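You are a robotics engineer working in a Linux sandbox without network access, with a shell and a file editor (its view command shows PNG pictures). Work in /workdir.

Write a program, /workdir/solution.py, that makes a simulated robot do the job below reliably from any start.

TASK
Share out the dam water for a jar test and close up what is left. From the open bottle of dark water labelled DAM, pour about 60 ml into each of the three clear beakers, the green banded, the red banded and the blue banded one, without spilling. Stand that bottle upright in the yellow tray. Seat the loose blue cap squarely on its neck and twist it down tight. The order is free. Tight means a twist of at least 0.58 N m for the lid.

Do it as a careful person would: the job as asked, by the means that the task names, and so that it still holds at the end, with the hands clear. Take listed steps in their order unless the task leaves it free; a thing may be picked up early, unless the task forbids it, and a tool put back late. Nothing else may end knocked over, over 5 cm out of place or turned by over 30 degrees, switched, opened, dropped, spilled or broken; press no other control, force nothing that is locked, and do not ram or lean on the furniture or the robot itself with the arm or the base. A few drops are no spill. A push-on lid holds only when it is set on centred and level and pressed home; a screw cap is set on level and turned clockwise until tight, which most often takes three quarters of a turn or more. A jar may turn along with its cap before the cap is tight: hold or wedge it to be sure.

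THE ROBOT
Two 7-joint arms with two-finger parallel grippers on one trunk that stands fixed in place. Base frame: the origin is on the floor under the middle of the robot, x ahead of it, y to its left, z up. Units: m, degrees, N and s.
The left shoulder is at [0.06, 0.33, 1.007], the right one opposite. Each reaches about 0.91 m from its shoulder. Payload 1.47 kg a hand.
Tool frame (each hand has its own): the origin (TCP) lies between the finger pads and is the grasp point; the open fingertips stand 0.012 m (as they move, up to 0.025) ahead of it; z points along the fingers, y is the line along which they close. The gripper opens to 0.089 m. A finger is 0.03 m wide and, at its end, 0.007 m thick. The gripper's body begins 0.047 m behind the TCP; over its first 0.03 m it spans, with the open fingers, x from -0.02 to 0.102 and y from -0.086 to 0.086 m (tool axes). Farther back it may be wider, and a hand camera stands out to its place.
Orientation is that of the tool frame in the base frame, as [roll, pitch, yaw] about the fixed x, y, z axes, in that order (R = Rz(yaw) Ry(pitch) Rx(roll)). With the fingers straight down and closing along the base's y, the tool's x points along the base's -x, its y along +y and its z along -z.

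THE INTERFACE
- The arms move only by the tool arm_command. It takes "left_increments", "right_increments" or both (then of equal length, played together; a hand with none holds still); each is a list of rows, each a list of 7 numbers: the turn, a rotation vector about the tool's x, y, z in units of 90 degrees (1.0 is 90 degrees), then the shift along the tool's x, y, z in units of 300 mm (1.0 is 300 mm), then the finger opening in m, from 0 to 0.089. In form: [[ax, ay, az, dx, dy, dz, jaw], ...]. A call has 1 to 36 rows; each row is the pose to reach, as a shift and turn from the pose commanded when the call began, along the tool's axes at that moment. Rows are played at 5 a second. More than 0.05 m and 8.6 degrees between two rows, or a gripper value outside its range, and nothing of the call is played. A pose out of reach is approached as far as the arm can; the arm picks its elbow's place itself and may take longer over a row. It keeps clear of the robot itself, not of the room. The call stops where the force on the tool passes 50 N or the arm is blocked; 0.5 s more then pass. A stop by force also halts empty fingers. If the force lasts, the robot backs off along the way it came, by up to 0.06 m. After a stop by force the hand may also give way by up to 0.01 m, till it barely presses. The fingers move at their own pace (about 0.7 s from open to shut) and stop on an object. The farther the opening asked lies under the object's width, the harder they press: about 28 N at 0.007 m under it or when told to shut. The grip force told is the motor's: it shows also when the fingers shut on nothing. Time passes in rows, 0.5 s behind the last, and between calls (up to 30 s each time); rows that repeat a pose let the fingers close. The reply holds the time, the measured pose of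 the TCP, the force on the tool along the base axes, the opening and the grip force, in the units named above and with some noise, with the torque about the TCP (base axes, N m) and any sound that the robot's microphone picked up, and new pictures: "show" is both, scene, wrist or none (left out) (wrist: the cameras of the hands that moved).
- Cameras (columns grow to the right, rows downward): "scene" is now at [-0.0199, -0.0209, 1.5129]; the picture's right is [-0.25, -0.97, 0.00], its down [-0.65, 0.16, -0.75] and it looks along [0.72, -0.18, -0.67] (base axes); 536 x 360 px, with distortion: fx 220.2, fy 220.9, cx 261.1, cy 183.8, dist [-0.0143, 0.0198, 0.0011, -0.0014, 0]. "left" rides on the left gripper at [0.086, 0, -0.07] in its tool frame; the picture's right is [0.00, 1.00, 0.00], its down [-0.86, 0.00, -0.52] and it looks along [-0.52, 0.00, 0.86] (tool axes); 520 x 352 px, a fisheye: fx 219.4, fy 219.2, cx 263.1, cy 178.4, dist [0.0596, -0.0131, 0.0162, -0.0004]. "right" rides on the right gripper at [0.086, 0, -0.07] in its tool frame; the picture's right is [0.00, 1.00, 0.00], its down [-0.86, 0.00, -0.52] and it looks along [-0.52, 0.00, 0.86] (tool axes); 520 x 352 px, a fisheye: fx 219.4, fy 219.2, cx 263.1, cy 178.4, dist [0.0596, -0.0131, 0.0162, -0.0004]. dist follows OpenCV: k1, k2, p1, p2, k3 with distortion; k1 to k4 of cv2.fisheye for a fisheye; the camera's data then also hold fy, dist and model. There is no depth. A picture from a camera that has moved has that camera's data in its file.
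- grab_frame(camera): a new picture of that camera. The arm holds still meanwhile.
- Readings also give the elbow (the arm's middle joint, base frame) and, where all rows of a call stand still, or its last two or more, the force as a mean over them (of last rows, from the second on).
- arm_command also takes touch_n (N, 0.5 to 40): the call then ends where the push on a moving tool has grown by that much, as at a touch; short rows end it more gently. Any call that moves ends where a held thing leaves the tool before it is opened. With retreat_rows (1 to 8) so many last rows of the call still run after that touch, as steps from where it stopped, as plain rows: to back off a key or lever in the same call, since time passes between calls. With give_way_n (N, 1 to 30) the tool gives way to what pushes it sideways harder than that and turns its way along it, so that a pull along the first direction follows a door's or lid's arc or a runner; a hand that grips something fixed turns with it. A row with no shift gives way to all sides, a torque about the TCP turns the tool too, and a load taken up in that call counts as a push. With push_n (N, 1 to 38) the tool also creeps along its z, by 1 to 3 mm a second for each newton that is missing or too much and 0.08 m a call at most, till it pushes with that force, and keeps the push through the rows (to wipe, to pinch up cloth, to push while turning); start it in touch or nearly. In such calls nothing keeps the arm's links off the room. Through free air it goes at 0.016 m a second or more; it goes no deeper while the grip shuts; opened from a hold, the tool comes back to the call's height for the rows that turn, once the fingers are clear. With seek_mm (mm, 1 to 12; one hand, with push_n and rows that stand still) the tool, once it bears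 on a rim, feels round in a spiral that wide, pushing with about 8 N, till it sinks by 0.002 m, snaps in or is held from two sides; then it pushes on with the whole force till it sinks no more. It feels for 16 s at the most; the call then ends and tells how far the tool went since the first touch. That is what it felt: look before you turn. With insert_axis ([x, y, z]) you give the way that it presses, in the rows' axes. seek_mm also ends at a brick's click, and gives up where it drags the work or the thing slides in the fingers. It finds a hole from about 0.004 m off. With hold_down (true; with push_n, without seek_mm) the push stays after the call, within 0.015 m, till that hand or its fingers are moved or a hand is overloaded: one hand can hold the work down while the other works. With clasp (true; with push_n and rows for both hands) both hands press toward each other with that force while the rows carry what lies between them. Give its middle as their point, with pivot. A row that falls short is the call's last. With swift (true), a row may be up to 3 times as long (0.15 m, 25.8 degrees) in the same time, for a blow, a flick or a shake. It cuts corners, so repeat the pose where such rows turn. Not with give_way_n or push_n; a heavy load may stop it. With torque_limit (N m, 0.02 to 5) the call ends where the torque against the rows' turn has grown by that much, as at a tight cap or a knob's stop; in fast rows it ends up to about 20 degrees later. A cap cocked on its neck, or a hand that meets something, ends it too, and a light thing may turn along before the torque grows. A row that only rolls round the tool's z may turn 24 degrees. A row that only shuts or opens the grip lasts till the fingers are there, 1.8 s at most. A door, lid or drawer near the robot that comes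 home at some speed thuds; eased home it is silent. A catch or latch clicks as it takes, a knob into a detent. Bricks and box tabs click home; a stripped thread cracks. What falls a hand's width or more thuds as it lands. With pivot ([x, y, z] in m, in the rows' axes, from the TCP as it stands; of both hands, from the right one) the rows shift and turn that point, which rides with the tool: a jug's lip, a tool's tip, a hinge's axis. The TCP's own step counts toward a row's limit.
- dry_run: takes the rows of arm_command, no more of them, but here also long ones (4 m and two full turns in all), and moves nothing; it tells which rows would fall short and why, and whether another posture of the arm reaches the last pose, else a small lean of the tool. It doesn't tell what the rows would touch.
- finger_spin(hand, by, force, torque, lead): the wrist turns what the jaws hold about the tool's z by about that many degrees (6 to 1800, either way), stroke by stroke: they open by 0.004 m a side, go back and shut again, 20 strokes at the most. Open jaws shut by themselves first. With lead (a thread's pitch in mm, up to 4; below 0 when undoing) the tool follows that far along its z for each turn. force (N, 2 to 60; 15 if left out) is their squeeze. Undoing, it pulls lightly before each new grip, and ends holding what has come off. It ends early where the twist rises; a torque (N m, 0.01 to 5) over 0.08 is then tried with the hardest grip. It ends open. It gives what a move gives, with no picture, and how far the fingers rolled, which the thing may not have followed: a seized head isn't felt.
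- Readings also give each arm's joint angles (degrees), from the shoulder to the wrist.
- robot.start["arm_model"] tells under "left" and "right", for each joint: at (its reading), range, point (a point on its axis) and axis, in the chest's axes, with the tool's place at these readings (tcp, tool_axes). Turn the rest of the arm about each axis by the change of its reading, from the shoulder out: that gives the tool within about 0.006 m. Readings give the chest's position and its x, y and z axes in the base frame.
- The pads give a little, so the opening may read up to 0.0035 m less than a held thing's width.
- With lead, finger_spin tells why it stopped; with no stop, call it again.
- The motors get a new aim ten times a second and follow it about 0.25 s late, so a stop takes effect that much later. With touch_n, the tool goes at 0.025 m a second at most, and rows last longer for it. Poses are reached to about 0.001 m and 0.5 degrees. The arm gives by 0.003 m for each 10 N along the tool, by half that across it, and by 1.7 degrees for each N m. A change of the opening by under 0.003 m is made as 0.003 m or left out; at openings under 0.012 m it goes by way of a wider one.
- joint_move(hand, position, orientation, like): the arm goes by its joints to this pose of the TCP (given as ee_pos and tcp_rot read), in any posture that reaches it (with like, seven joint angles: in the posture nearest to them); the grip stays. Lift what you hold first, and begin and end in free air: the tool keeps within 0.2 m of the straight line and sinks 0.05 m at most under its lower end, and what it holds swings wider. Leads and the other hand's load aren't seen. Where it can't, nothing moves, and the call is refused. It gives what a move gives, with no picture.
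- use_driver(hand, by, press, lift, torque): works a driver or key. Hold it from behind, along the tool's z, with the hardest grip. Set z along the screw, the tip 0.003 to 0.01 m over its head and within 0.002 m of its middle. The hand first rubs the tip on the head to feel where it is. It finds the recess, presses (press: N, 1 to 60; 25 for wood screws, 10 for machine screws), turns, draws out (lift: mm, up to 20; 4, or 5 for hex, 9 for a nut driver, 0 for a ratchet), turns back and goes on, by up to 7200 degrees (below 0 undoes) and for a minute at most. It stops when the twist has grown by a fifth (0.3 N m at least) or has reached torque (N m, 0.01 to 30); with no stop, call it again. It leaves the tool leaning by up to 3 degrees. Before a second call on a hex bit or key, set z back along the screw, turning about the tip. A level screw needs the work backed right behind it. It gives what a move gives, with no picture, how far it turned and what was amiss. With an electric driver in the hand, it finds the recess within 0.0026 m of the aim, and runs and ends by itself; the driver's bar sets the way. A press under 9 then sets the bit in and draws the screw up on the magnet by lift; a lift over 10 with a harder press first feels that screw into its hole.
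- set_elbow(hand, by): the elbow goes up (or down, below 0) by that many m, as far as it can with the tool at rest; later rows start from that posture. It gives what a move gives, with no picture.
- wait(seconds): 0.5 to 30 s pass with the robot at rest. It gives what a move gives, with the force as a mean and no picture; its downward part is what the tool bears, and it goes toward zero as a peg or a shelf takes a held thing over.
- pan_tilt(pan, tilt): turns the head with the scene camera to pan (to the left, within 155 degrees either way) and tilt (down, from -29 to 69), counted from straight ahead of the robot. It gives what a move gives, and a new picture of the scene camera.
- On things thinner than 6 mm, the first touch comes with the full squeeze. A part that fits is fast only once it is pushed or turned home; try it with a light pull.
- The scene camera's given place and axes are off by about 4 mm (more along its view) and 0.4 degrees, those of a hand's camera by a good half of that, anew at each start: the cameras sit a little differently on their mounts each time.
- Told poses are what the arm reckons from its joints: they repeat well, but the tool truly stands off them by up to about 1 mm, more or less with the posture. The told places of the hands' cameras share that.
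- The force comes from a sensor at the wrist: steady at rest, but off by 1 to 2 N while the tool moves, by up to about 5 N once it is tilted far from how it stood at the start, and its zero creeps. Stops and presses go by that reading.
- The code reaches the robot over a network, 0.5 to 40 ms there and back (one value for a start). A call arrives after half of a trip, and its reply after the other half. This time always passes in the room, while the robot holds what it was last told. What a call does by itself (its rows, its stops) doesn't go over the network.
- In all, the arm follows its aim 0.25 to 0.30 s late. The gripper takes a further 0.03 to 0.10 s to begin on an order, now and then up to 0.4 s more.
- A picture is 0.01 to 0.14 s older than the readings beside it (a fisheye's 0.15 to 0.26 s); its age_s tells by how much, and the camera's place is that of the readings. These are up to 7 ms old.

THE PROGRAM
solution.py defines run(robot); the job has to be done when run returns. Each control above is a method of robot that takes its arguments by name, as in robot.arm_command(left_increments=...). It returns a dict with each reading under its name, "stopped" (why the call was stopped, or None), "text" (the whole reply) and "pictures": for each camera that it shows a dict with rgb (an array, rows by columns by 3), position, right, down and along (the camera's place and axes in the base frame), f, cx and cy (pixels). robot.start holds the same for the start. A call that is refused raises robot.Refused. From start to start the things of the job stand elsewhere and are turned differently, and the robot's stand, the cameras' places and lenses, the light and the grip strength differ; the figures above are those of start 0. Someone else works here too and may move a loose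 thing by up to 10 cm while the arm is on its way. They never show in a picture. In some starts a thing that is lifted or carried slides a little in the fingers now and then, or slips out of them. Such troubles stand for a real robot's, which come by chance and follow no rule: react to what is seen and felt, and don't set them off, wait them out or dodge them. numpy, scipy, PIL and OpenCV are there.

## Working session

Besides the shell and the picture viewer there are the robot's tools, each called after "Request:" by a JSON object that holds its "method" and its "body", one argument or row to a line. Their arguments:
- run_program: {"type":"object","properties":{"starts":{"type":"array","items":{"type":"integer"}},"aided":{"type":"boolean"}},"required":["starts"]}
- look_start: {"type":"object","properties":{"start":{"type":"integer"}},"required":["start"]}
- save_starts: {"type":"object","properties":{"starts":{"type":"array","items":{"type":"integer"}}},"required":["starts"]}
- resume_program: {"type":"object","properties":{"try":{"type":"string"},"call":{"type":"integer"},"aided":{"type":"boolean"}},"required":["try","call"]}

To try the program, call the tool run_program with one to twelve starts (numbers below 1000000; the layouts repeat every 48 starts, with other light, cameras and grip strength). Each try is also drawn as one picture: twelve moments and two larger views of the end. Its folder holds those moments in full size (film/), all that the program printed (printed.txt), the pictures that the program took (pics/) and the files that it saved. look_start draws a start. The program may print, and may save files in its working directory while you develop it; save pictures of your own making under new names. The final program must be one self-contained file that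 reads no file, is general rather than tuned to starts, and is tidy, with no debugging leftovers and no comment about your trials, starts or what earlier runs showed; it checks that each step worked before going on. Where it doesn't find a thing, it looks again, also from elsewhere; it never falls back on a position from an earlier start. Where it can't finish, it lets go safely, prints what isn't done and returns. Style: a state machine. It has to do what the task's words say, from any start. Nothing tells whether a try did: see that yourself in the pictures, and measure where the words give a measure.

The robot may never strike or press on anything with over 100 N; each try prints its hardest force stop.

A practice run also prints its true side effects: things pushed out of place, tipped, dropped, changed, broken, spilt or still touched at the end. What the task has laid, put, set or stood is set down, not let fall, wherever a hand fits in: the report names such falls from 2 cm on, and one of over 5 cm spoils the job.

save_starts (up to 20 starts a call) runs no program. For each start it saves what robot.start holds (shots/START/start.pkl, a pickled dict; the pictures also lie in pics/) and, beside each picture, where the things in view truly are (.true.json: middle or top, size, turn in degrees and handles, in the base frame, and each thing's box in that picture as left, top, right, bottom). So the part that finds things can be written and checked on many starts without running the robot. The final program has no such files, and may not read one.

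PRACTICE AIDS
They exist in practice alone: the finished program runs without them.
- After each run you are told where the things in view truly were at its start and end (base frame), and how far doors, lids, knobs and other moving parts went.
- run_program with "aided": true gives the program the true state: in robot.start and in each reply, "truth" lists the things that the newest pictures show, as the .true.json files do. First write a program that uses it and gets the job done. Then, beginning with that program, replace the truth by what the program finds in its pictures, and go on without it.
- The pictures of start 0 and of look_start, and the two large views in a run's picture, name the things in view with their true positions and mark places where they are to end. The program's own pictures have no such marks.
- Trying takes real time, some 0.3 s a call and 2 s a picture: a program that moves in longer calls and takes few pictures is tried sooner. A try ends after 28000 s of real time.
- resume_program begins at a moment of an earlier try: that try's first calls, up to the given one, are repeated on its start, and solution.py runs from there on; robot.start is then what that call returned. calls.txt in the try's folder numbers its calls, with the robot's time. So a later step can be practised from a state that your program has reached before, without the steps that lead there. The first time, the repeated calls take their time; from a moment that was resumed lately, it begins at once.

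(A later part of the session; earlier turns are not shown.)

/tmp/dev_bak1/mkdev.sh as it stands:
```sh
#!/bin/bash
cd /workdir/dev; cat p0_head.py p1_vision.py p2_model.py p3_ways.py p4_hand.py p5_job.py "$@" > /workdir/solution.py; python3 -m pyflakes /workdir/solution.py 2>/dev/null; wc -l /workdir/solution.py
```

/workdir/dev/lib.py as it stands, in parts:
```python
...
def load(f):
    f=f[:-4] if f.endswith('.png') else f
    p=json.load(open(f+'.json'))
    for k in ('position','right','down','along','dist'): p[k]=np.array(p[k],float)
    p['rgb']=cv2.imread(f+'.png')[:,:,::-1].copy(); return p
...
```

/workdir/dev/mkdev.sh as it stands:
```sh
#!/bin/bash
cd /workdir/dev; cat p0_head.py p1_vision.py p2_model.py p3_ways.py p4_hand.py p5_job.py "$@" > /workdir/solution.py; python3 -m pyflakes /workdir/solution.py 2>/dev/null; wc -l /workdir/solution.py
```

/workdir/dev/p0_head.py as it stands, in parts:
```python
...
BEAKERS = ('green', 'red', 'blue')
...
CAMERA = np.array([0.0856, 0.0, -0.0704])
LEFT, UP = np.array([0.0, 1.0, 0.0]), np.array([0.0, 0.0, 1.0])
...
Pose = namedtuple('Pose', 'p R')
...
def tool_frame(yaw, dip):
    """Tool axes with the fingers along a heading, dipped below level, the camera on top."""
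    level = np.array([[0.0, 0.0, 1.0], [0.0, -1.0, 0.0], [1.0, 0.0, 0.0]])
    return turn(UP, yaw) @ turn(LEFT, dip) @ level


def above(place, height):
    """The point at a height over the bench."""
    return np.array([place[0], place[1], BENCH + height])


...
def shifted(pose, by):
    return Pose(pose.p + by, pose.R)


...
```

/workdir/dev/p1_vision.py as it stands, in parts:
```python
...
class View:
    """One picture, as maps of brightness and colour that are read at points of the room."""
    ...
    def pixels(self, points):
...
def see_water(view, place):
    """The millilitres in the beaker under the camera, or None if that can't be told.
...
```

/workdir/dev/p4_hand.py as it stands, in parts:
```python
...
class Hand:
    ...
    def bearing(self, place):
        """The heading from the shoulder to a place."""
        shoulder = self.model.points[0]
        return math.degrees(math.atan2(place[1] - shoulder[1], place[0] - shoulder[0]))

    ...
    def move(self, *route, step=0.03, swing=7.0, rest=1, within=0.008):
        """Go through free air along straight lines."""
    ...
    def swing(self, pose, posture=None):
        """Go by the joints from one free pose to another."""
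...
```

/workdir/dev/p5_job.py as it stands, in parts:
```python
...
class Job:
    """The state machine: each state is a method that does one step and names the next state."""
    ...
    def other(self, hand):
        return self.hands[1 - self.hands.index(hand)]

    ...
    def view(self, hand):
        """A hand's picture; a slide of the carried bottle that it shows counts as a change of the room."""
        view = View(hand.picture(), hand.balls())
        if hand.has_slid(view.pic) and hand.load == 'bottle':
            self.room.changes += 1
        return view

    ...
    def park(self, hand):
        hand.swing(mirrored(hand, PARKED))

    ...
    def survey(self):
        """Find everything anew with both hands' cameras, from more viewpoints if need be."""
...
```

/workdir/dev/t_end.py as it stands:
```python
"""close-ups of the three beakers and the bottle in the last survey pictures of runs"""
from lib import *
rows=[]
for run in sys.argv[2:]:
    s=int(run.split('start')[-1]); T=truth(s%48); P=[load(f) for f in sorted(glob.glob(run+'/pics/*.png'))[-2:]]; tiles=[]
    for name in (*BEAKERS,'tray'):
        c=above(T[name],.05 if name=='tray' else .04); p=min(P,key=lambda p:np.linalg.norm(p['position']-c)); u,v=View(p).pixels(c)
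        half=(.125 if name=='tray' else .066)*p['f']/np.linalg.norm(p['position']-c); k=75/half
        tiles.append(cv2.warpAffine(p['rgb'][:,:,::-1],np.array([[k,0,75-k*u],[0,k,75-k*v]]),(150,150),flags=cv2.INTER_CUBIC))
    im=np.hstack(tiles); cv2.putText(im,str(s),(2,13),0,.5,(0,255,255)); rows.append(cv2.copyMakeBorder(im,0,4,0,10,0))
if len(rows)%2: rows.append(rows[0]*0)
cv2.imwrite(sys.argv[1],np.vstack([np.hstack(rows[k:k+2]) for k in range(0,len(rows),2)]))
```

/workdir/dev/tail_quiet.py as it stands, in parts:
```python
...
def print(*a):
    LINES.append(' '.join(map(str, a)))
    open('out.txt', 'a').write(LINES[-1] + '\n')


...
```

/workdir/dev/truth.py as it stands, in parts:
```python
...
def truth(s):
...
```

```bash
cd /workdir/dev; python3 t_look.py /tmp/l2.pkl 025 026 & python3 t_look.py /tmp/l3.pkl 029 043; wait
python3 - <<'E'
from lib import *
import collections
o=sum((pickle.load(open(f'/tmp/l{k}.pkl','rb')) for k in range(4)),[])
g=collections.defaultdict(list)
ratio=lambda x:(x[5][0]+3)/(x[5][2]+3)
for x in o: g[x[0],x[2]].append(x)
print(sum(x[3] and x[4]>5 for x in o), np.histogram([ratio(x) for x in o if x[3] and x[4]>5],[0,1.2,1.4,1.6,1.8,2,2.2,2.5,3,4,9]))
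for k,v in g.items():
    if any(ratio(x)>2.0 and x[4]>5 for x in v):
        print(k[0],k[1],' '.join('%s%s:%.0f(%.1f)'%('*' if x[3] else '',x[1][:3],x[4],ratio(x)) for x in v if x[4]>5))
tiles=[]
for run,b,ns in (('052_start3074','blue',('039_left','046_left','054_left')),('051_start3069','red',('039_right','046_right')),('052_start3078','blue',('037_left',))):
    T=truth(int(run[-4:])%48)
    for n in ns:
        f=glob.glob(f'/workdir/runs/{run}/pics/{n[:3]}_*.png')[0]; p=load(f); u,v=View(p).pixels(above(T[b],.05)); k=400/150
        tiles.append(cv2.warpAffine(p['rgb'][:,:,::-1],np.array([[k,0,200-k*u],[0,k,200-k*v]]),(400,400),flags=cv2.INTER_CUBIC))
cv2.imwrite('/tmp/a.png',np.vstack([np.hstack(tiles[:3]),np.hstack(tiles[3:])]))
E
```

```text
569 (array([ 14, 129, 246, 158,  17,   2,   0,   0,   2,   1]), array([0. , 1.2, 1.4, 1.6, 1.8, 2. , 2.2, 2.5, 3. , 4. , 9. ]))
050_start3051 red *113:40(1.5) *120:58(1.7) 179:8(2.4)
050_start3054 red *039:12(1.3) *046:55(1.7) *054:60(1.7) 163:14(2.6)
051_start3066 red *039:13(1.4) *046:53(1.8) *054:59(1.8) 064:11(1.5) 072:14(3.2) 080:15(2.9)
051_start3069 red *039:15(1.3) *046:71(3.9)
051_start3070 green *065:40(1.7) *073:58(2.0)
028_start3030 blue *036:15(1.4) *043:55(1.8) *051:63(3.5) 150:9(0.7)
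052_start3074 blue *039:10(1.1) *046:48(1.4) *054:69(4.0)
029_start3036 red *067:10(1.2) *074:61(1.6) 178:11(1.7) 183:21(2.4) 189:61(1.7) 191:14(2.0)
029_start3046 red *039:16(1.4) *046:54(1.8) *054:56(1.8) *061:66(1.9) 122:7(1.1) 125:7(1.3) 162:68(1.9) 164:11(1.7) 176:12(3.5)
043_start3046 red *097:40(1.6) *104:59(1.8) 149:18(3.3) 151:62(1.7) 157:62(1.7) 164:63(1.7)
```

View /tmp/a.png

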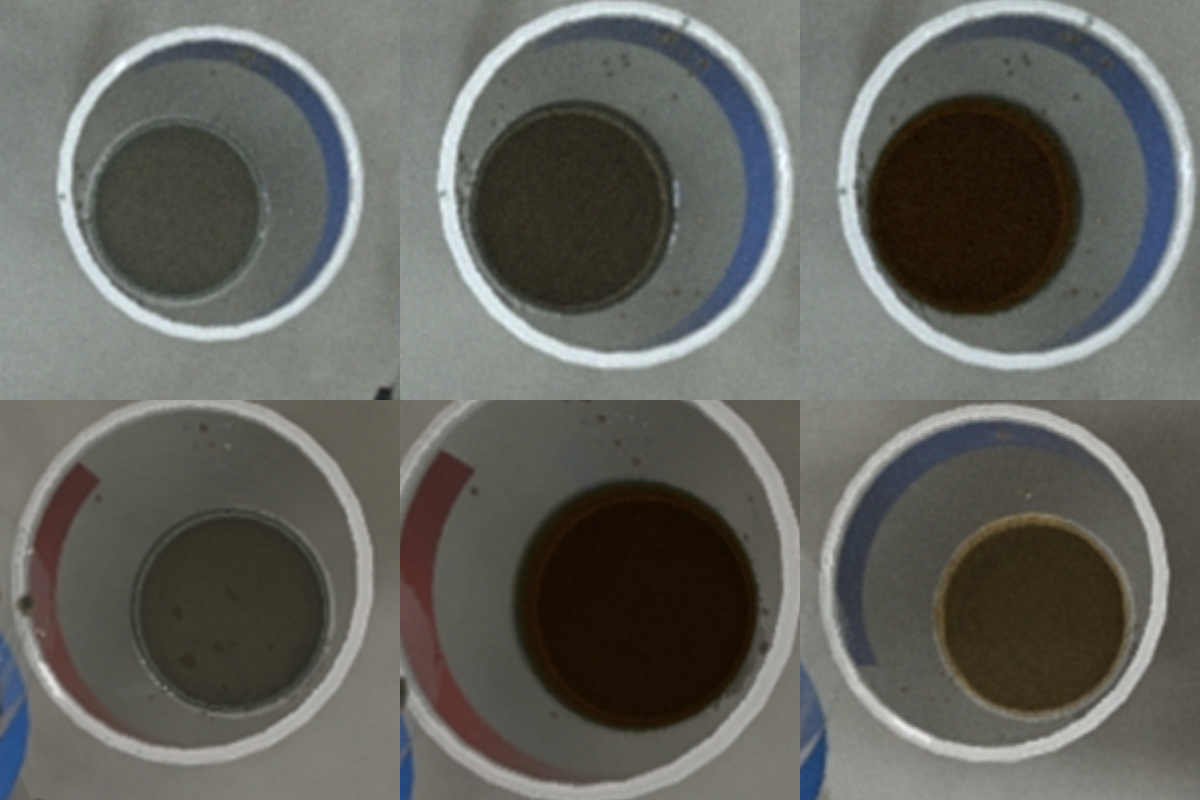

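```bash
cd /workdir/dev; cat > tail_measure.py <<'E'


def run(robot):
    job = Job(robot)
    job.cap, job.shares = 'tight', dict.fromkeys(BEAKERS, 60.0)
    job.survey()
    for beaker in BEAKERS:
        place = job.room.places[beaker]
        hand = job.hands[int(place[1] > 0)]
        job.park(job.other(hand))
        axes, out = tool_frame(hand.bearing(place), 60), []
        for k, (dx, dy) in enumerate(((-0.05, 0), (-0.035, 0.04), (-0.035, -0.04), (-0.06, 0.02))):
            pose = Pose(above(place + (dx, dy), 0.265) - axes @ CAMERA, axes)
            hand.swing(shifted(pose, UP * 0.04)) if k == 0 else None
            hand.move(pose, rest=3)
            seen = see_water(job.view(hand), place)
            out.append(seen and round(seen, 1))
        hand.move(shifted(hand.pose, UP * 0.05))
        print(beaker, out)
E
./mkdev.sh tail_measure.py; tail -n1 ../runs/052_start3074/calls.txt ../runs/051_start3069/calls.txt
```

```text
1713 /workdir/solution.py
==> ../runs/052_start3074/calls.txt <==
188 342.2 s grab_frame

==> ../runs/051_start3069/calls.txt <==
182 326.5 s grab_frame
```

Request:
{"method": "resume_program", "body": {
  "try": "052_start3074",
  "call": 188
}}

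```text
start 3074: the program ran to its end; ended at 378 s after 33 calls; force stops 0; side effects: none; picture: runs/053_start3074/film.png
truly, at the start (base frame, m): sample bottle middle [0.76, 0.255, 0.946], turned 2.0 degrees; green banded beaker middle [0.757, -0.057, 0.925], turned -81.0 degrees; red banded beaker middle [0.592, -0.216, 0.925], turned -60.0 degrees; blue banded beaker middle [0.711, -0.185, 0.925], turned -166.0 degrees; yellow fittings tray top [0.727, 0.557, 0.883], turned 83.0 degrees; lid middle [0.63, 0.144, 0.888], turned 0.0 degrees
truly, at the end (base frame, m): sample bottle middle [0.73, 0.551, 0.95], turned 36.0 degrees; green banded beaker middle [0.757, -0.057, 0.925], turned -81.0 degrees; red banded beaker middle [0.592, -0.216, 0.925], turned -60.0 degrees; blue banded beaker middle [0.711, -0.185, 0.925], turned -166.0 degrees; yellow fittings tray top [0.727, 0.557, 0.883], turned 83.0 degrees; sample vial middle [0.9, -0.16, 0.922], turned -90.0 degrees; sample vial middle [0.9, -0.225, 0.922], turned -90.0 degrees; sample vial middle [0.9, -0.095, 0.922], turned -90.0 degrees; sample vial middle [0.9, -0.03, 0.922], turned -90.0 degrees; ball valve handle middle [0.88, -0.38, 0.94], turned to -0.0 degrees (shut 0.0, open 90.0); ball valve middle [0.88, -0.38, 0.902], turned -80.0 degrees; lid middle [0.73, 0.551, 1.013], turned 83.0 degrees
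truly, parts that move: vials drawer slides from 0 (shut) to 368 (open) mm: 0 at the start, 0 to 0 on the way, 0 at the end; electrode arm slides from 0 (shut) to 90 (open) mm: 0.1 at the start, 0.1 to 0.1 on the way, 0.1 at the end; ball valve handle turns from 0 (shut) to 90 (open) degrees: -0 at the start, -0 to -0 on the way, -0 at the end; turbidity meter lid turns from 0 (shut) to 100 (open) degrees: -0 at the start, -0 to -0 on the way, -0 at the end; left glassware cupboard door turns from 0 (shut) to 100 (open) degrees: 0 at the start, 0 to 0 on the way, 0 at the end; jar tester speed dial turns from 0 (shut) to 120 (open) degrees: 0 at the start, 0 to 0 on the way, 0 at the end; dishes drawer slides from 0 (shut) to 368 (open) mm: 0 at the start, 0 to 0 on the way, 0 at the end; turbidity meter read button slides from 0 (shut) to 3 (open) mm: -0 at the start, -0 to -0 on the way, -0 at the end
green [64.2, 62.9, 64.6, 64.9]
red [62.4, 61.4, 63.0, 62.5]
blue [66.7, 66.5, 66.3, 67.1]
```

Request:
{"method": "resume_program", "body": {
  "try": "051_start3069",
  "call": 182
}}

```text
start 3069: the program ran to its end; ended at 361 s after 33 calls; force stops 0; side effects: none; picture: runs/054_start3069/film.png
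truly, at the start (base frame, m): sample bottle middle [0.662, -0.071, 0.946], turned 5.0 degrees; green banded beaker middle [0.761, -0.105, 0.925], turned 70.0 degrees; red banded beaker middle [0.697, -0.488, 0.925], turned 7.0 degrees; blue banded beaker middle [0.611, -0.309, 0.925], turned 168.0 degrees; yellow fittings tray top [0.711, 0.341, 0.883], turned 105.0 degrees; lid middle [0.63, 0.013, 0.888], turned 0.0 degrees
truly, at the end (base frame, m): sample bottle middle [0.723, 0.352, 0.95], turned 47.0 degrees; green banded beaker middle [0.761, -0.105, 0.925], turned 70.0 degrees; red banded beaker middle [0.697, -0.488, 0.925], turned 7.0 degrees; blue banded beaker middle [0.611, -0.309, 0.925], turned 168.0 degrees; yellow fittings tray top [0.711, 0.341, 0.883], turned 105.0 degrees; ball valve handle middle [0.88, -0.33, 0.94], turned to -0.0 degrees (shut 0.0, open 90.0); ball valve middle [0.88, -0.33, 0.902], turned -80.0 degrees; sample vial middle [0.9, -0.175, 0.922], turned -90.0 degrees; thread tape middle [0.87, -0.45, 0.888], turned 139.0 degrees
truly, parts that move: ball valve handle turns from 0 (shut) to 90 (open) degrees: -0 at the start, -0 to -0 on the way, -0 at the end; elbows drawer slides from 0 (shut) to 368 (open) mm: 0 at the start, 0 to 0 on the way, 0 at the end; pump rollers turns from 0 (shut) to 360 (open) degrees: -0 at the start, -0 to -0 on the way, -0 at the end; vials drawer slides from 0 (shut) to 368 (open) mm: 0 at the start, 0 to 0 on the way, 0 at the end; turbidity meter read button slides from 0 (shut) to 3 (open) mm: -0 at the start, -0 to -0 on the way, -0 at the end; turbidity meter zero button slides from 0 (shut) to 3 (open) mm: -0 at the start, -0 to -0 on the way, -0 at the end
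green [None, 59.8, None, 61.9]
red [70.2, 68.6, 68.8, 69.7]
blue [65.3, 63.0, 63.2, 65.1]
```

```bash
cd /workdir/dev; ./mkdev.sh; cmp ../solution.py clean_v9.py && cmp ../solution.py ../runs/052_start3071/solution.py && echo "clean v9"
```

```text
1694 /workdir/solution.py
clean v9
```

Request:
{"method": "run_program", "body": {
  "starts": [3083,3084,3085,3086,3087,3088,3089,3090,3091,3092,3093,3094]
}}

```text
start 3083: the program ran to its end; ended at 409 s after 231 calls; force stops 0; side effects: none; picture: runs/055_start3083/film.png
truly, at the start (base frame, m): sample bottle middle [0.784, 0.282, 0.946], turned -147.0 degrees; green banded beaker middle [0.594, -0.029, 0.925], turned -155.0 degrees; red banded beaker middle [0.758, -0.348, 0.925], turned -77.0 degrees; blue banded beaker middle [0.731, -0.093, 0.925], turned -155.0 degrees; yellow fittings tray top [0.715, 0.497, 0.883], turned -172.0 degrees
truly, at the end (base frame, m): sample bottle middle [0.713, 0.503, 0.95], turned -72.0 degrees; green banded beaker middle [0.594, -0.029, 0.925], turned -155.0 degrees; red banded beaker middle [0.758, -0.348, 0.925], turned -77.0 degrees; blue banded beaker middle [0.731, -0.093, 0.925], turned -155.0 degrees; yellow fittings tray top [0.715, 0.497, 0.883], turned -172.0 degrees; lid middle [0.713, 0.503, 1.013], turned 98.0 degrees; fittings tray middle [0.715, 0.497, 0.9], turned -172.0 degrees
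truly, parts that move: acidity meter read button slides from 0 (shut) to 3 (open) mm: -0 at the start, -0 to -0 on the way, -0 at the end; acidity meter power button slides from 0 (shut) to 3 (open) mm: -0 at the start, -0 to -0 on the way, -0 at the end; vials drawer slides from 0 (shut) to 368 (open) mm: 0 at the start, 0 to 0 on the way, 0 at the end; turbidity meter power button slides from 0 (shut) to 3 (open) mm: -0 at the start, -0 to -0 on the way, -0 at the end; electrode arm slides from 0 (shut) to 90 (open) mm: 0.1 at the start, 0.1 to 0.1 on the way, 0.1 at the end; ball valve handle turns from 0 (shut) to 90 (open) degrees: -0 at the start, -0 to -0 on the way, -0 at the end; turbidity meter read button slides from 0 (shut) to 3 (open) mm: -0 at the start, -0 to -0 on the way, -0 at the end; turbidity meter zero button slides from 0 (shut) to 3 (open) mm: -0 at the start, -0 to -0 on the way, -0 at the end
survey
take_bottle
pour
  the blue beaker has 14 ml
  the blue beaker has 47 ml
  the blue beaker has 61 ml
pour
set_down
take_bottle
  the bottle has left the right hand
recover
survey
take_bottle
pour
  the red beaker has 41 ml
  the red beaker has 59 ml
pour
  the green beaker has 40 ml
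  the green beaker has 61 ml
pour
set_down
take_cap
steady_bottle
seat_cap
tighten
  the cap bears a twist of 0.68 N m
leave_bottle
take_bottle
stand_in_tray
survey
Done.

start 3084: the program ran to its end; ended at 332 s after 188 calls; force stops 0; side effects: none; picture: runs/055_start3084/film.png
truly, at the start (base frame, m): sample bottle middle [0.72, 0.034, 0.946], turned -140.0 degrees; green banded beaker middle [0.698, -0.195, 0.925], turned -35.0 degrees; red banded beaker middle [0.581, -0.447, 0.925], turned -80.0 degrees; blue banded beaker middle [0.588, -0.16, 0.925], turned -16.0 degrees; yellow fittings tray top [0.648, 0.236, 0.883], turned -93.0 degrees; lid middle [0.63, -0.023, 0.888], turned 0.0 degrees; fittings tray middle [0.648, 0.236, 0.9], turned -93.0 degrees
truly, at the end (base frame, m): sample bottle middle [0.655, 0.236, 0.95], turned -70.0 degrees; green banded beaker middle [0.698, -0.195, 0.925], turned -35.0 degrees; red banded beaker middle [0.581, -0.447, 0.925], turned -80.0 degrees; blue banded beaker middle [0.588, -0.16, 0.925], turned -15.0 degrees; yellow fittings tray top [0.648, 0.236, 0.883], turned -93.0 degrees; lid middle [0.655, 0.236, 1.013], turned 137.0 degrees; fittings tray middle [0.648, 0.236, 0.9], turned -93.0 degrees
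truly, parts that move: turbidity meter power button slides from 0 (shut) to 3 (open) mm: -0 at the start, -0 to -0 on the way, -0 at the end; ball valve handle turns from 0 (shut) to 90 (open) degrees: -0 at the start, -0 to -0 on the way, -0 at the end; elbows drawer slides from 0 (shut) to 368 (open) mm: 0 at the start, 0 to 0 on the way, 0 at the end; turbidity meter read button slides from 0 (shut) to 3 (open) mm: -0 at the start, -0 to -0 on the way, -0 at the end; turbidity meter zero button slides from 0 (shut) to 3 (open) mm: -0 at the start, -0 to -0 on the way, -0 at the end; vials drawer slides from 0 (shut) to 368 (open) mm: 0 at the start, 0 to 0 on the way, 0 at the end; acidity meter read button slides from 0 (shut) to 3 (open) mm: -0 at the start, -0 to -0 on the way, -0 at the end
survey
take_bottle
pour
  the red beaker has 9 ml
  the red beaker has 52 ml
  the red beaker has 65 ml
pour
  the green beaker has 44 ml
  the green beaker has 55 ml
  the green beaker has 64 ml
pour
  the blue beaker has 41 ml
  the blue beaker has 59 ml
pour
set_down
take_cap
steady_bottle
seat_cap
tighten
  the cap bears a twist of 0.67 N m
leave_bottle
take_bottle
stand_in_tray
survey
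Done.

start 3085: the program ran to its end; ended at 331 s after 182 calls; force stops 0; side effects: none; picture: runs/055_start3085/film.png
truly, at the start (base frame, m): sample bottle middle [0.779, 0.275, 0.946], turned -39.0 degrees; green banded beaker middle [0.589, -0.006, 0.925], turned 176.0 degrees; red banded beaker middle [0.726, -0.113, 0.925], turned 58.0 degrees; blue banded beaker middle [0.62, 0.148, 0.925], turned 125.0 degrees; yellow fittings tray top [0.729, 0.494, 0.883], turned -90.0 degrees
truly, at the end (base frame, m): sample bottle middle [0.731, 0.493, 0.95], turned 34.0 degrees; green banded beaker middle [0.589, -0.006, 0.925], turned 176.0 degrees; red banded beaker middle [0.726, -0.113, 0.925], turned 58.0 degrees; blue banded beaker middle [0.62, 0.148, 0.925], turned 125.0 degrees; yellow fittings tray top [0.729, 0.494, 0.883], turned -90.0 degrees; lid middle [0.731, 0.493, 1.013], turned -127.0 degrees; fittings tray middle [0.729, 0.494, 0.9], turned -90.0 degrees
truly, parts that move: acidity meter read button slides from 0 (shut) to 3 (open) mm: -0 at the start, -0 to -0 on the way, -0 at the end; acidity meter power button slides from 0 (shut) to 3 (open) mm: -0 at the start, -0 to -0 on the way, -0 at the end; electrode arm slides from 0 (shut) to 90 (open) mm: 0.1 at the start, 0.1 to 0.1 on the way, 0.1 at the end; turbidity meter power button slides from 0 (shut) to 3 (open) mm: -0 at the start, -0 to -0 on the way, -0 at the end; ball valve handle turns from 0 (shut) to 90 (open) degrees: -0 at the start, -0 to -0 on the way, -0 at the end; pump rollers turns from 0 (shut) to 360 (open) degrees: -0 at the start, -0 to -0 on the way, -0 at the end; turbidity meter read button slides from 0 (shut) to 3 (open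) mm: -0 at the start, -0 to -0 on the way, -0 at the end; turbidity meter zero button slides from 0 (shut) to 3 (open) mm: -0 at the start, -0 to -0 on the way, -0 at the end
survey
take_bottle
pour
  the green beaker has 12 ml
  the green beaker has 53 ml
  the green beaker has 56 ml
pour
  the red beaker has 36 ml
  the red beaker has 56 ml
pour
  the blue beaker has 41 ml
  the blue beaker has 62 ml
pour
set_down
take_cap
steady_bottle
seat_cap
tighten
  the cap bears a twist of 0.65 N m
leave_bottle
take_bottle
stand_in_tray
survey
Done.

start 3086: the program ran to its end; ended at 325 s after 184 calls; force stops 0; side effects: none; picture: runs/055_start3086/film.png
truly, at the start (base frame, m): sample bottle middle [0.711, 0.181, 0.946], turned 108.0 degrees; green banded beaker middle [0.717, 0.088, 0.925], turned -88.0 degrees; red banded beaker middle [0.72, -0.045, 0.925], turned -171.0 degrees; blue banded beaker middle [0.611, -0.001, 0.925], turned -45.0 degrees; yellow fittings tray top [0.672, 0.42, 0.883], turned -109.0 degrees
truly, at the end (base frame, m): sample bottle middle [0.674, 0.417, 0.95], turned 162.0 degrees; green banded beaker middle [0.717, 0.088, 0.925], turned -88.0 degrees; red banded beaker middle [0.72, -0.045, 0.925], turned -171.0 degrees; blue banded beaker middle [0.611, -0.001, 0.925], turned -45.0 degrees; yellow fittings tray top [0.672, 0.42, 0.883], turned -109.0 degrees; lid middle [0.674, 0.417, 1.013], turned 82.0 degrees; fittings tray middle [0.672, 0.42, 0.9], turned -109.0 degrees
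truly, parts that move: acidity meter read button slides from 0 (shut) to 3 (open) mm: -0 at the start, -0 to -0 on the way, -0 at the end; acidity meter power button slides from 0 (shut) to 3 (open) mm: -0 at the start, -0 to -0 on the way, -0 at the end; turbidity meter power button slides from 0 (shut) to 3 (open) mm: -0 at the start, -0 to -0 on the way, -0 at the end; turbidity meter zero button slides from 0 (shut) to 3 (open) mm: -0 at the start, -0 to -0 on the way, -0 at the end; turbidity meter read button slides from 0 (shut) to 3 (open) mm: -0 at the start, -0 to -0 on the way, -0 at the end; turbidity meter lid turns from 0 (shut) to 100 (open) degrees: -0 at the start, -0 to -0 on the way, -0 at the end; ball valve handle turns from 0 (shut) to 90 (open) degrees: -0 at the start, -0 to -0 on the way, -0 at the end; electrode arm slides from 0 (shut) to 90 (open) mm: 0.1 at the start, 0.1 to 0.1 on the way, 0.1 at the end
survey
take_bottle
pour
  the red beaker has 12 ml
  the red beaker has 46 ml
  the red beaker has 63 ml
pour
  the blue beaker has 37 ml
  the blue beaker has 58 ml
pour
  the green beaker has 41 ml
  the green beaker has 57 ml
pour
set_down
take_cap
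steady_bottle
seat_cap
tighten
  the cap bears a twist of 0.69 N m
leave_bottle
take_bottle
stand_in_tray
survey
Done.

start 3087: the program ran to its end; ended at 335 s after 188 calls; force stops 0; side effects: none; picture: runs/055_start3087/film.png
truly, at the start (base frame, m): sample bottle middle [0.761, 0.007, 0.946], turned 173.0 degrees; green banded beaker middle [0.749, -0.125, 0.925], turned -48.0 degrees; red banded beaker middle [0.828, -0.276, 0.925], turned -134.0 degrees; blue banded beaker middle [0.664, -0.353, 0.925], turned 23.0 degrees; yellow fittings tray top [0.7, 0.219, 0.883], turned -109.0 degrees
truly, at the end (base frame, m): sample bottle middle [0.704, 0.224, 0.95], turned -148.0 degrees; green banded beaker middle [0.749, -0.125, 0.925], turned -48.0 degrees; red banded beaker middle [0.828, -0.276, 0.925], turned -134.0 degrees; blue banded beaker middle [0.664, -0.353, 0.925], turned 23.0 degrees; yellow fittings tray top [0.7, 0.219, 0.883], turned -109.0 degrees; lid middle [0.704, 0.224, 1.013], turned 101.0 degrees; fittings tray middle [0.7, 0.219, 0.9], turned -109.0 degrees
truly, parts that move: turbidity meter zero button slides from 0 (shut) to 3 (open) mm: -0 at the start, -0 to -0 on the way, -0 at the end; turbidity meter power button slides from 0 (shut) to 3 (open) mm: -0 at the start, -0 to -0 on the way, -0 at the end; ball valve handle turns from 0 (shut) to 90 (open) degrees: -0 at the start, -0 to -0 on the way, -0 at the end; elbows drawer slides from 0 (shut) to 368 (open) mm: 0 at the start, 0 to 0 on the way, 0 at the end; pump rollers turns from 0 (shut) to 360 (open) degrees: -0 at the start, -0 to -0 on the way, -0 at the end; dosing pump dose dial turns from 0 (shut) to 120 (open) degrees: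 -0 at the start, -0 to -0 on the way, -0 at the end
survey
take_bottle
pour
  the blue beaker has 11 ml
  the blue beaker has 47 ml
  the blue beaker has 61 ml
pour
  the red beaker has 37 ml
  the red beaker has 56 ml
pour
  the green beaker has 44 ml
  the green beaker has 62 ml
pour
set_down
take_cap
steady_bottle
seat_cap
seat_cap
tighten
  the cap bears a twist of 0.65 N m
leave_bottle
take_bottle
stand_in_tray
survey
Done.

start 3088: the program ran to its end; ended at 347 s after 197 calls; force stops 0; side effects: none; picture: runs/055_start3088/film.png
truly, at the start (base frame, m): sample bottle middle [0.644, 0.095, 0.946], turned -71.0 degrees; green banded beaker middle [0.767, 0.148, 0.925], turned -131.0 degrees; red banded beaker middle [0.595, -0.202, 0.925], turned 150.0 degrees; blue banded beaker middle [0.661, -0.08, 0.925], turned -89.0 degrees; yellow fittings tray top [0.644, 0.57, 0.883], turned 80.0 degrees; lid middle [0.63, 0.188, 0.888], turned 0.0 degrees
truly, at the end (base frame, m): sample bottle middle [0.643, 0.571, 0.95], turned -20.0 degrees; green banded beaker middle [0.767, 0.148, 0.925], turned -131.0 degrees; red banded beaker middle [0.595, -0.202, 0.925], turned 150.0 degrees; blue banded beaker middle [0.661, -0.08, 0.925], turned -89.0 degrees; yellow fittings tray top [0.644, 0.57, 0.883], turned 80.0 degrees; lid middle [0.643, 0.571, 1.013], turned 92.0 degrees; fittings tray middle [0.644, 0.57, 0.9], turned 80.0 degrees
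truly, parts that move: turbidity meter power button slides from 0 (shut) to 3 (open) mm: -0 at the start, -0 to -0 on the way, -0 at the end; turbidity meter zero button slides from 0 (shut) to 3 (open) mm: -0 at the start, -0 to -0 on the way, -0 at the end; ball valve handle turns from 0 (shut) to 90 (open) degrees: -0 at the start, -0 to -0 on the way, -0 at the end; acidity meter read button slides from 0 (shut) to 3 (open) mm: -0 at the start, -0 to -0 on the way, -0 at the end; electrode arm slides from 0 (shut) to 90 (open) mm: 0.1 at the start, 0.1 to 0.1 on the way, 0.1 at the end; left glassware cupboard door turns from 0 (shut) to 100 (open) degrees: 0 at the start, 0 to 0 on the way, 0 at the end; vials drawer slides from 0 (shut) to 368 (open) mm: 0 at the start, 0 to 0 on the way, 0 at the end; dishes drawer slides from 0 (shut) to 368 (open) mm: 0 at the start, 0 to 0 on the way, 0 at the end
survey
take_bottle
pour
  the red beaker has 14 ml
  the red beaker has 46 ml
  the red beaker has 57 ml
pour
  the green beaker has 41 ml
  the green beaker has 55 ml
  the green beaker has 60 ml
pour
  the blue beaker has 38 ml
  the blue beaker has 53 ml
  the blue beaker has 60 ml
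pour
set_down
take_cap
steady_bottle
seat_cap
tighten
  the cap bears a twist of 0.79 N m
leave_bottle
take_bottle
stand_in_tray
survey
Done.

start 3089: the program ran to its end; ended at 363 s after 207 calls; force stops 0; side effects: none; picture: runs/055_start3089/film.png
truly, at the start (base frame, m): sample bottle middle [0.79, 0.139, 0.946], turned 45.0 degrees; green banded beaker middle [0.764, -0.007, 0.925], turned -85.0 degrees; red banded beaker middle [0.754, -0.247, 0.925], turned -157.0 degrees; blue banded beaker middle [0.719, -0.148, 0.925], turned -176.0 degrees; yellow fittings tray top [0.665, 0.556, 0.883], turned 7.0 degrees; lid middle [0.63, 0.201, 0.888], turned 0.0 degrees
truly, at the end (base frame, m): sample bottle middle [0.661, 0.566, 0.95], turned 144.0 degrees; green banded beaker middle [0.764, -0.007, 0.925], turned -85.0 degrees; red banded beaker middle [0.754, -0.247, 0.925], turned -157.0 degrees; blue banded beaker middle [0.719, -0.148, 0.925], turned -176.0 degrees; yellow fittings tray top [0.665, 0.556, 0.883], turned 6.0 degrees; lid middle [0.661, 0.566, 1.013], turned 127.0 degrees; fittings tray middle [0.665, 0.556, 0.9], turned 6.0 degrees
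truly, parts that move: turbidity meter power button slides from 0 (shut) to 3 (open) mm: -0 at the start, -0 to -0 on the way, -0 at the end; turbidity meter read button slides from 0 (shut) to 3 (open) mm: -0 at the start, -0 to -0 on the way, -0 at the end; turbidity meter zero button slides from 0 (shut) to 3 (open) mm: -0 at the start, -0 to -0 on the way, -0 at the end; ball valve handle turns from 0 (shut) to 90 (open) degrees: -0 at the start, -0 to -0 on the way, -0 at the end; elbows drawer slides from 0 (shut) to 368 (open) mm: 0 at the start, 0 to 0 on the way, 0 at the end; pump rollers turns from 0 (shut) to 360 (open) degrees: -0 at the start, -0 to -0 on the way, -0 at the end; dosing pump dose dial turns from 0 (shut) to 120 (open) degrees: -0 at the start, -0 to -0 on the way, -0 at the end; left glassware cupboard door turns from 0 (shut) to 100 (open) degrees: 0 at the start, 0 to 0 on the way, 0 at the end
survey
take_bottle
pour
  the red beaker has 11 ml
  the red beaker has 45 ml
  the red beaker has 63 ml
pour
  the bottle has slid by 7 mm
pour
  the bottle has slid by 5 mm
pour
  the blue beaker has 37 ml
  the blue beaker has 54 ml
  the blue beaker has 54 ml
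  the blue beaker has 66 ml
pour
  the green beaker has 43 ml
  the green beaker has 60 ml
pour
set_down
take_cap
steady_bottle
seat_cap
tighten
  the cap bears a twist of 0.65 N m
leave_bottle
take_bottle
stand_in_tray
survey
Done.

start 3090: the program ran to its end; ended at 351 s after 197 calls; force stops 0; side effects: none; picture: runs/055_start3090/film.png
truly, at the start (base frame, m): sample bottle middle [0.725, 0.144, 0.946], turned 99.0 degrees; green banded beaker middle [0.767, -0.158, 0.925], turned 108.0 degrees; red banded beaker middle [0.706, -0.272, 0.925], turned -61.0 degrees; blue banded beaker middle [0.704, -0.059, 0.925], turned -7.0 degrees; yellow fittings tray top [0.723, 0.426, 0.883], turned -32.0 degrees
truly, at the end (base frame, m): sample bottle middle [0.726, 0.434, 0.95], turned 126.0 degrees; green banded beaker middle [0.767, -0.158, 0.925], turned 108.0 degrees; red banded beaker middle [0.706, -0.272, 0.925], turned -61.0 degrees; blue banded beaker middle [0.704, -0.059, 0.925], turned -7.0 degrees; yellow fittings tray top [0.723, 0.426, 0.883], turned -32.0 degrees; lid middle [0.726, 0.434, 1.013], turned 28.0 degrees; fittings tray middle [0.723, 0.426, 0.9], turned -32.0 degrees
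truly, parts that move: turbidity meter power button slides from 0 (shut) to 3 (open) mm: -0 at the start, -0 to -0 on the way, -0 at the end; turbidity meter zero button slides from 0 (shut) to 3 (open) mm: -0 at the start, -0 to -0 on the way, -0 at the end; turbidity meter read button slides from 0 (shut) to 3 (open) mm: -0 at the start, -0 to -0 on the way, -0 at the end; ball valve handle turns from 0 (shut) to 90 (open) degrees: -0 at the start, -0 to -0 on the way, -0 at the end; elbows drawer slides from 0 (shut) to 368 (open) mm: 0 at the start, 0 to 0 on the way, 0 at the end; vials drawer slides from 0 (shut) to 368 (open) mm: 0 at the start, 0 to 0 on the way, 0 at the end; acidity meter power button slides from 0 (shut) to 3 (open) mm: -0 at the start, -0 to -0 on the way, -0 at the end; acidity meter read button slides from 0 (shut) to 3 (open) mm: -0 at the start, -0 to -0 on the way, -0 at the end
survey
take_bottle
pour
  the green beaker has 15 ml
  the green beaker has 42 ml
  the green beaker has 64 ml
pour
  the red beaker has 35 ml
  the red beaker has 55 ml
  the red beaker has 56 ml
  the red beaker has 57 ml
pour
  the blue beaker has 40 ml
  the blue beaker has 62 ml
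pour
set_down
take_cap
steady_bottle
seat_cap
tighten
  the cap bears a twist of 0.70 N m
leave_bottle
take_bottle
stand_in_tray
survey
Done.

start 3091: the program ran to its end; ended at 354 s after 200 calls; force stops 0; side effects: none; picture: runs/055_start3091/film.png
truly, at the start (base frame, m): sample bottle middle [0.742, -0.051, 0.946], turned 116.0 degrees; green banded beaker middle [0.617, -0.159, 0.925], turned 86.0 degrees; red banded beaker middle [0.729, -0.476, 0.925], turned -4.0 degrees; blue banded beaker middle [0.597, -0.275, 0.925], turned -142.0 degrees; yellow fittings tray top [0.664, 0.133, 0.883], turned 9.0 degrees
truly, at the end (base frame, m): sample bottle middle [0.667, 0.128, 0.95], turned 177.0 degrees; green banded beaker middle [0.617, -0.159, 0.925], turned 86.0 degrees; red banded beaker middle [0.729, -0.476, 0.925], turned -4.0 degrees; blue banded beaker middle [0.597, -0.275, 0.925], turned -142.0 degrees; yellow fittings tray top [0.664, 0.133, 0.883], turned 9.0 degrees; lid middle [0.667, 0.128, 1.013], turned -173.0 degrees; fittings tray middle [0.664, 0.133, 0.9], turned 9.0 degrees
truly, parts that move: turbidity meter power button slides from 0 (shut) to 3 (open) mm: -0 at the start, -0 to -0 on the way, -0 at the end; turbidity meter zero button slides from 0 (shut) to 3 (open) mm: -0 at the start, -0 to -0 on the way, -0 at the end; turbidity meter read button slides from 0 (shut) to 3 (open) mm: -0 at the start, -0 to -0 on the way, -0 at the end; ball valve handle turns from 0 (shut) to 90 (open) degrees: -0 at the start, -0 to -0 on the way, -0 at the end; elbows drawer slides from 0 (shut) to 368 (open) mm: 0 at the start, 0 to 0 on the way, 0 at the end; vials drawer slides from 0 (shut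) to 368 (open) mm: 0 at the start, 0 to 0 on the way, 0 at the end
survey
take_bottle
pour
  the blue beaker has 11 ml
  the blue beaker has 47 ml
  the blue beaker has 64 ml
pour
  the red beaker has 42 ml
  the red beaker has 56 ml
  the red beaker has 67 ml
pour
  the green beaker has 37 ml
  the green beaker has 54 ml
  the green beaker has 58 ml
  the bottle has slid by 2 mm
pour
set_down
take_cap
steady_bottle
seat_cap
  the cap has slid by 8 mm
tighten
  the cap bears a twist of 0.70 N m
leave_bottle
take_bottle
stand_in_tray
survey
Done.

start 3092: the program ran to its end; ended at 332 s after 185 calls; force stops 0; side effects: none; picture: runs/055_start3092/film.png
truly, at the start (base frame, m): sample bottle middle [0.728, -0.18, 0.946], turned -74.0 degrees; green banded beaker middle [0.82, -0.211, 0.925], turned 0.0 degrees; red banded beaker middle [0.678, -0.439, 0.925], turned 160.0 degrees; blue banded beaker middle [0.744, -0.323, 0.925], turned 152.0 degrees; yellow fittings tray top [0.763, 0.113, 0.883], turned 6.0 degrees
truly, at the end (base frame, m): sample bottle middle [0.764, 0.11, 0.95], turned -14.0 degrees; green banded beaker middle [0.82, -0.211, 0.925], turned 0.0 degrees; red banded beaker middle [0.678, -0.439, 0.925], turned 160.0 degrees; blue banded beaker middle [0.744, -0.323, 0.925], turned 152.0 degrees; yellow fittings tray top [0.763, 0.113, 0.883], turned 6.0 degrees; lid middle [0.764, 0.11, 1.013], turned 7.0 degrees; fittings tray middle [0.763, 0.113, 0.9], turned 6.0 degrees
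truly, parts that move: ball valve handle turns from 0 (shut) to 90 (open) degrees: -0 at the start, -0 to -0 on the way, -0 at the end; turbidity meter read button slides from 0 (shut) to 3 (open) mm: -0 at the start, -0 to -0 on the way, -0 at the end; elbows drawer slides from 0 (shut) to 368 (open) mm: 0 at the start, 0 to 0 on the way, 0 at the end; turbidity meter zero button slides from 0 (shut) to 3 (open) mm: -0 at the start, -0 to -0 on the way, -0 at the end; turbidity meter power button slides from 0 (shut) to 3 (open) mm: -0 at the start, -0 to -0 on the way, -0 at the end; acidity meter read button slides from 0 (shut) to 3 (open) mm: -0 at the start, -0 to -0 on the way, -0 at the end; electrode arm slides from 0 (shut) to 90 (open) mm: 0.1 at the start, 0.1 to 0.1 on the way, 0.1 at the end
survey
take_bottle
pour
  the red beaker has 9 ml
  the red beaker has 45 ml
  the red beaker has 63 ml
pour
  the green beaker has 42 ml
  the green beaker has 57 ml
pour
  the blue beaker has 40 ml
  the blue beaker has 60 ml
pour
set_down
take_cap
steady_bottle
seat_cap
tighten
  the cap bears a twist of 0.85 N m
leave_bottle
take_bottle
stand_in_tray
survey
Done.

start 3093: the program ran to its end; ended at 333 s after 191 calls; force stops 0; side effects: none; picture: runs/055_start3093/film.png
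truly, at the start (base frame, m): sample bottle middle [0.7, 0.043, 0.946], turned -58.0 degrees; green banded beaker middle [0.796, 0.002, 0.925], turned -6.0 degrees; red banded beaker middle [0.753, -0.192, 0.925], turned -172.0 degrees; blue banded beaker middle [0.702, -0.094, 0.925], turned 102.0 degrees; yellow fittings tray top [0.743, 0.502, 0.883], turned -150.0 degrees
truly, at the end (base frame, m): sample bottle middle [0.746, 0.513, 0.95], turned -40.0 degrees; green banded beaker middle [0.796, 0.002, 0.925], turned -6.0 degrees; red banded beaker middle [0.753, -0.192, 0.925], turned -173.0 degrees; blue banded beaker middle [0.702, -0.094, 0.925], turned 102.0 degrees; yellow fittings tray top [0.743, 0.502, 0.883], turned -150.0 degrees; lid middle [0.746, 0.513, 1.013], turned 47.0 degrees
truly, parts that move: turbidity meter power button slides from 0 (shut) to 3 (open) mm: -0 at the start, -0 to -0 on the way, -0 at the end; turbidity meter zero button slides from 0 (shut) to 3 (open) mm: -0 at the start, -0 to -0 on the way, -0 at the end; ball valve handle turns from 0 (shut) to 90 (open) degrees: -0 at the start, -0 to -0 on the way, -0 at the end; turbidity meter read button slides from 0 (shut) to 3 (open) mm: -0 at the start, -0 to -0 on the way, -0 at the end; acidity meter read button slides from 0 (shut) to 3 (open) mm: -0 at the start, -0 to -0 on the way, -0 at the end; vials drawer slides from 0 (shut) to 368 (open) mm: 0 at the start, 0 to 0 on the way, 0 at the end; left glassware cupboard door turns from 0 (shut) to 100 (open) degrees: 0 at the start, 0 to 0 on the way, 0 at the end; stirring paddle turns from 0 (shut) to 360 (open) degrees: -0 at the start, -0 to -0 on the way, -0 at the end
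survey
take_bottle
pour
  the red beaker has 12 ml
  the red beaker has 48 ml
  the red beaker has 60 ml
pour
  the green beaker has 41 ml
  the green beaker has 62 ml
pour
  the bottle has slid by 2 mm
pour
  the blue beaker has 41 ml
  the blue beaker has 62 ml
pour
set_down
take_cap
steady_bottle
seat_cap
tighten
  the cap bears a twist of 0.66 N m
leave_bottle
take_bottle
stand_in_tray
survey
Done.

start 3094: the program ran to its end; ended at 445 s after 270 calls; force stops 0; side effects: none; picture: runs/055_start3094/film.png
truly, at the start (base frame, m): sample bottle middle [0.71, 0.117, 0.946], turned 8.0 degrees; green banded beaker middle [0.735, -0.031, 0.925], turned -79.0 degrees; red banded beaker middle [0.688, -0.288, 0.925], turned 104.0 degrees; blue banded beaker middle [0.578, -0.03, 0.925], turned -89.0 degrees; yellow fittings tray top [0.721, 0.317, 0.883], turned -92.0 degrees
truly, at the end (base frame, m): sample bottle middle [0.728, 0.315, 0.95], turned 44.0 degrees; green banded beaker middle [0.735, -0.031, 0.925], turned -79.0 degrees; red banded beaker middle [0.688, -0.288, 0.925], turned 104.0 degrees; blue banded beaker middle [0.578, -0.03, 0.925], turned -89.0 degrees; yellow fittings tray top [0.721, 0.317, 0.883], turned -92.0 degrees; lid middle [0.728, 0.315, 1.013], turned -144.0 degrees; fittings tray middle [0.721, 0.317, 0.9], turned -92.0 degrees
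truly, parts that move: turbidity meter power button slides from 0 (shut) to 3 (open) mm: -0 at the start, -0 to -0 on the way, -0 at the end; turbidity meter zero button slides from 0 (shut) to 3 (open) mm: -0 at the start, -0 to -0 on the way, -0 at the end; ball valve handle turns from 0 (shut) to 90 (open) degrees: -0 at the start, -0 to -0 on the way, -0 at the end; turbidity meter read button slides from 0 (shut) to 3 (open) mm: -0 at the start, -0 to -0 on the way, -0 at the end; elbows drawer slides from 0 (shut) to 368 (open) mm: 0 at the start, 0 to 0 on the way, 0 at the end; pump rollers turns from 0 (shut) to 360 (open) degrees: -0 at the start, -0 to -0 on the way, -0 at the end; dosing pump dose dial turns from 0 (shut) to 120 (open) degrees: -0 at the start, -0 to -0 on the way, -0 at the end; left glassware cupboard door turns from 0 (shut) to 100 (open) degrees: 0 at the start, 0 to 0 on the way, 0 at the end
survey
take_bottle
  the bottle has slid by 37 mm
pour
  the bottle has slid too far and has to be gripped anew
recover
survey
take_bottle
pour
  the bottle has slid by 9 mm
pour
  the bottle has slid by 10 mm
pour
  the bottle has slid too far and has to be gripped anew
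recover
survey
take_bottle
pour
  the bottle has slid by 3 mm
pour
  the red beaker has 22 ml
  the red beaker has 42 ml
  the red beaker has 61 ml
pour
  the green beaker has 41 ml
  the green beaker has 55 ml
  the green beaker has 61 ml
pour
  the bottle has slid by 3 mm
pour
  the blue beaker has 37 ml
  the blue beaker has 56 ml
pour
set_down
  the bottle has slid by 3 mm
set_down
take_cap
steady_bottle
seat_cap
tighten
  the cap bears a twist of 0.69 N m
leave_bottle
take_bottle
stand_in_tray
  the bottle has slid by 9 mm
stand_in_tray
survey
Done.
```

```bash
cd /workdir/dev; python3 t_end.py /tmp/end.png ../runs/055_start*; cd ../runs/055_start3083/pics; ls *.png | tr '\n' ' '; python3 - <<'E'
import glob,cv2,numpy as np
fs=sorted(glob.glob('*.png'))
L=[f for f in fs if 'left' in f]; R=[f for f in fs if 'right' in f]
a=[cv2.resize(cv2.imread(f)[40:230,110:410],None,fx=2,fy=2,interpolation=cv2.INTER_CUBIC) for f in (L[1],L[-1],R[1],R[-1])]
cv2.imwrite('/tmp/a.png',np.vstack([np.hstack(a[:2]),np.hstack(a[2:])]))
E
```

```text
000_left.png 000_right.png 000_scene.png 004_right.png 005_left.png 009_left.png 012_left.png 015_left.png 017_left.png 019_left.png 022_left.png 027_left.png 030_left.png 038_left.png 045_left.png 053_left.png 060_left.png 066_left.png 070_right.png 074_right.png 076_right.png 079_right.png 081_right.png 092_right.png 093_left.png 097_right.png 100_right.png 102_right.png 105_right.png 107_right.png 109_right.png 114_right.png 117_right.png 124_right.png 131_right.png 137_right.png 141_right.png 148_right.png 154_right.png 160_right.png 163_right.png 169_right.png 172_left.png 177_left.png 179_left.png 183_left.png 188_right.png 191_right.png 193_right.png 195_right.png 200_left.png 202_left.png 207_left.png 213_left.png 215_left.png 240_left.png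 244_left.png 246_left.png 248_left.png 250_left.png 252_left.png 255_left.png 258_left.png 263_left.png 266_right.png 267_left.png 
```

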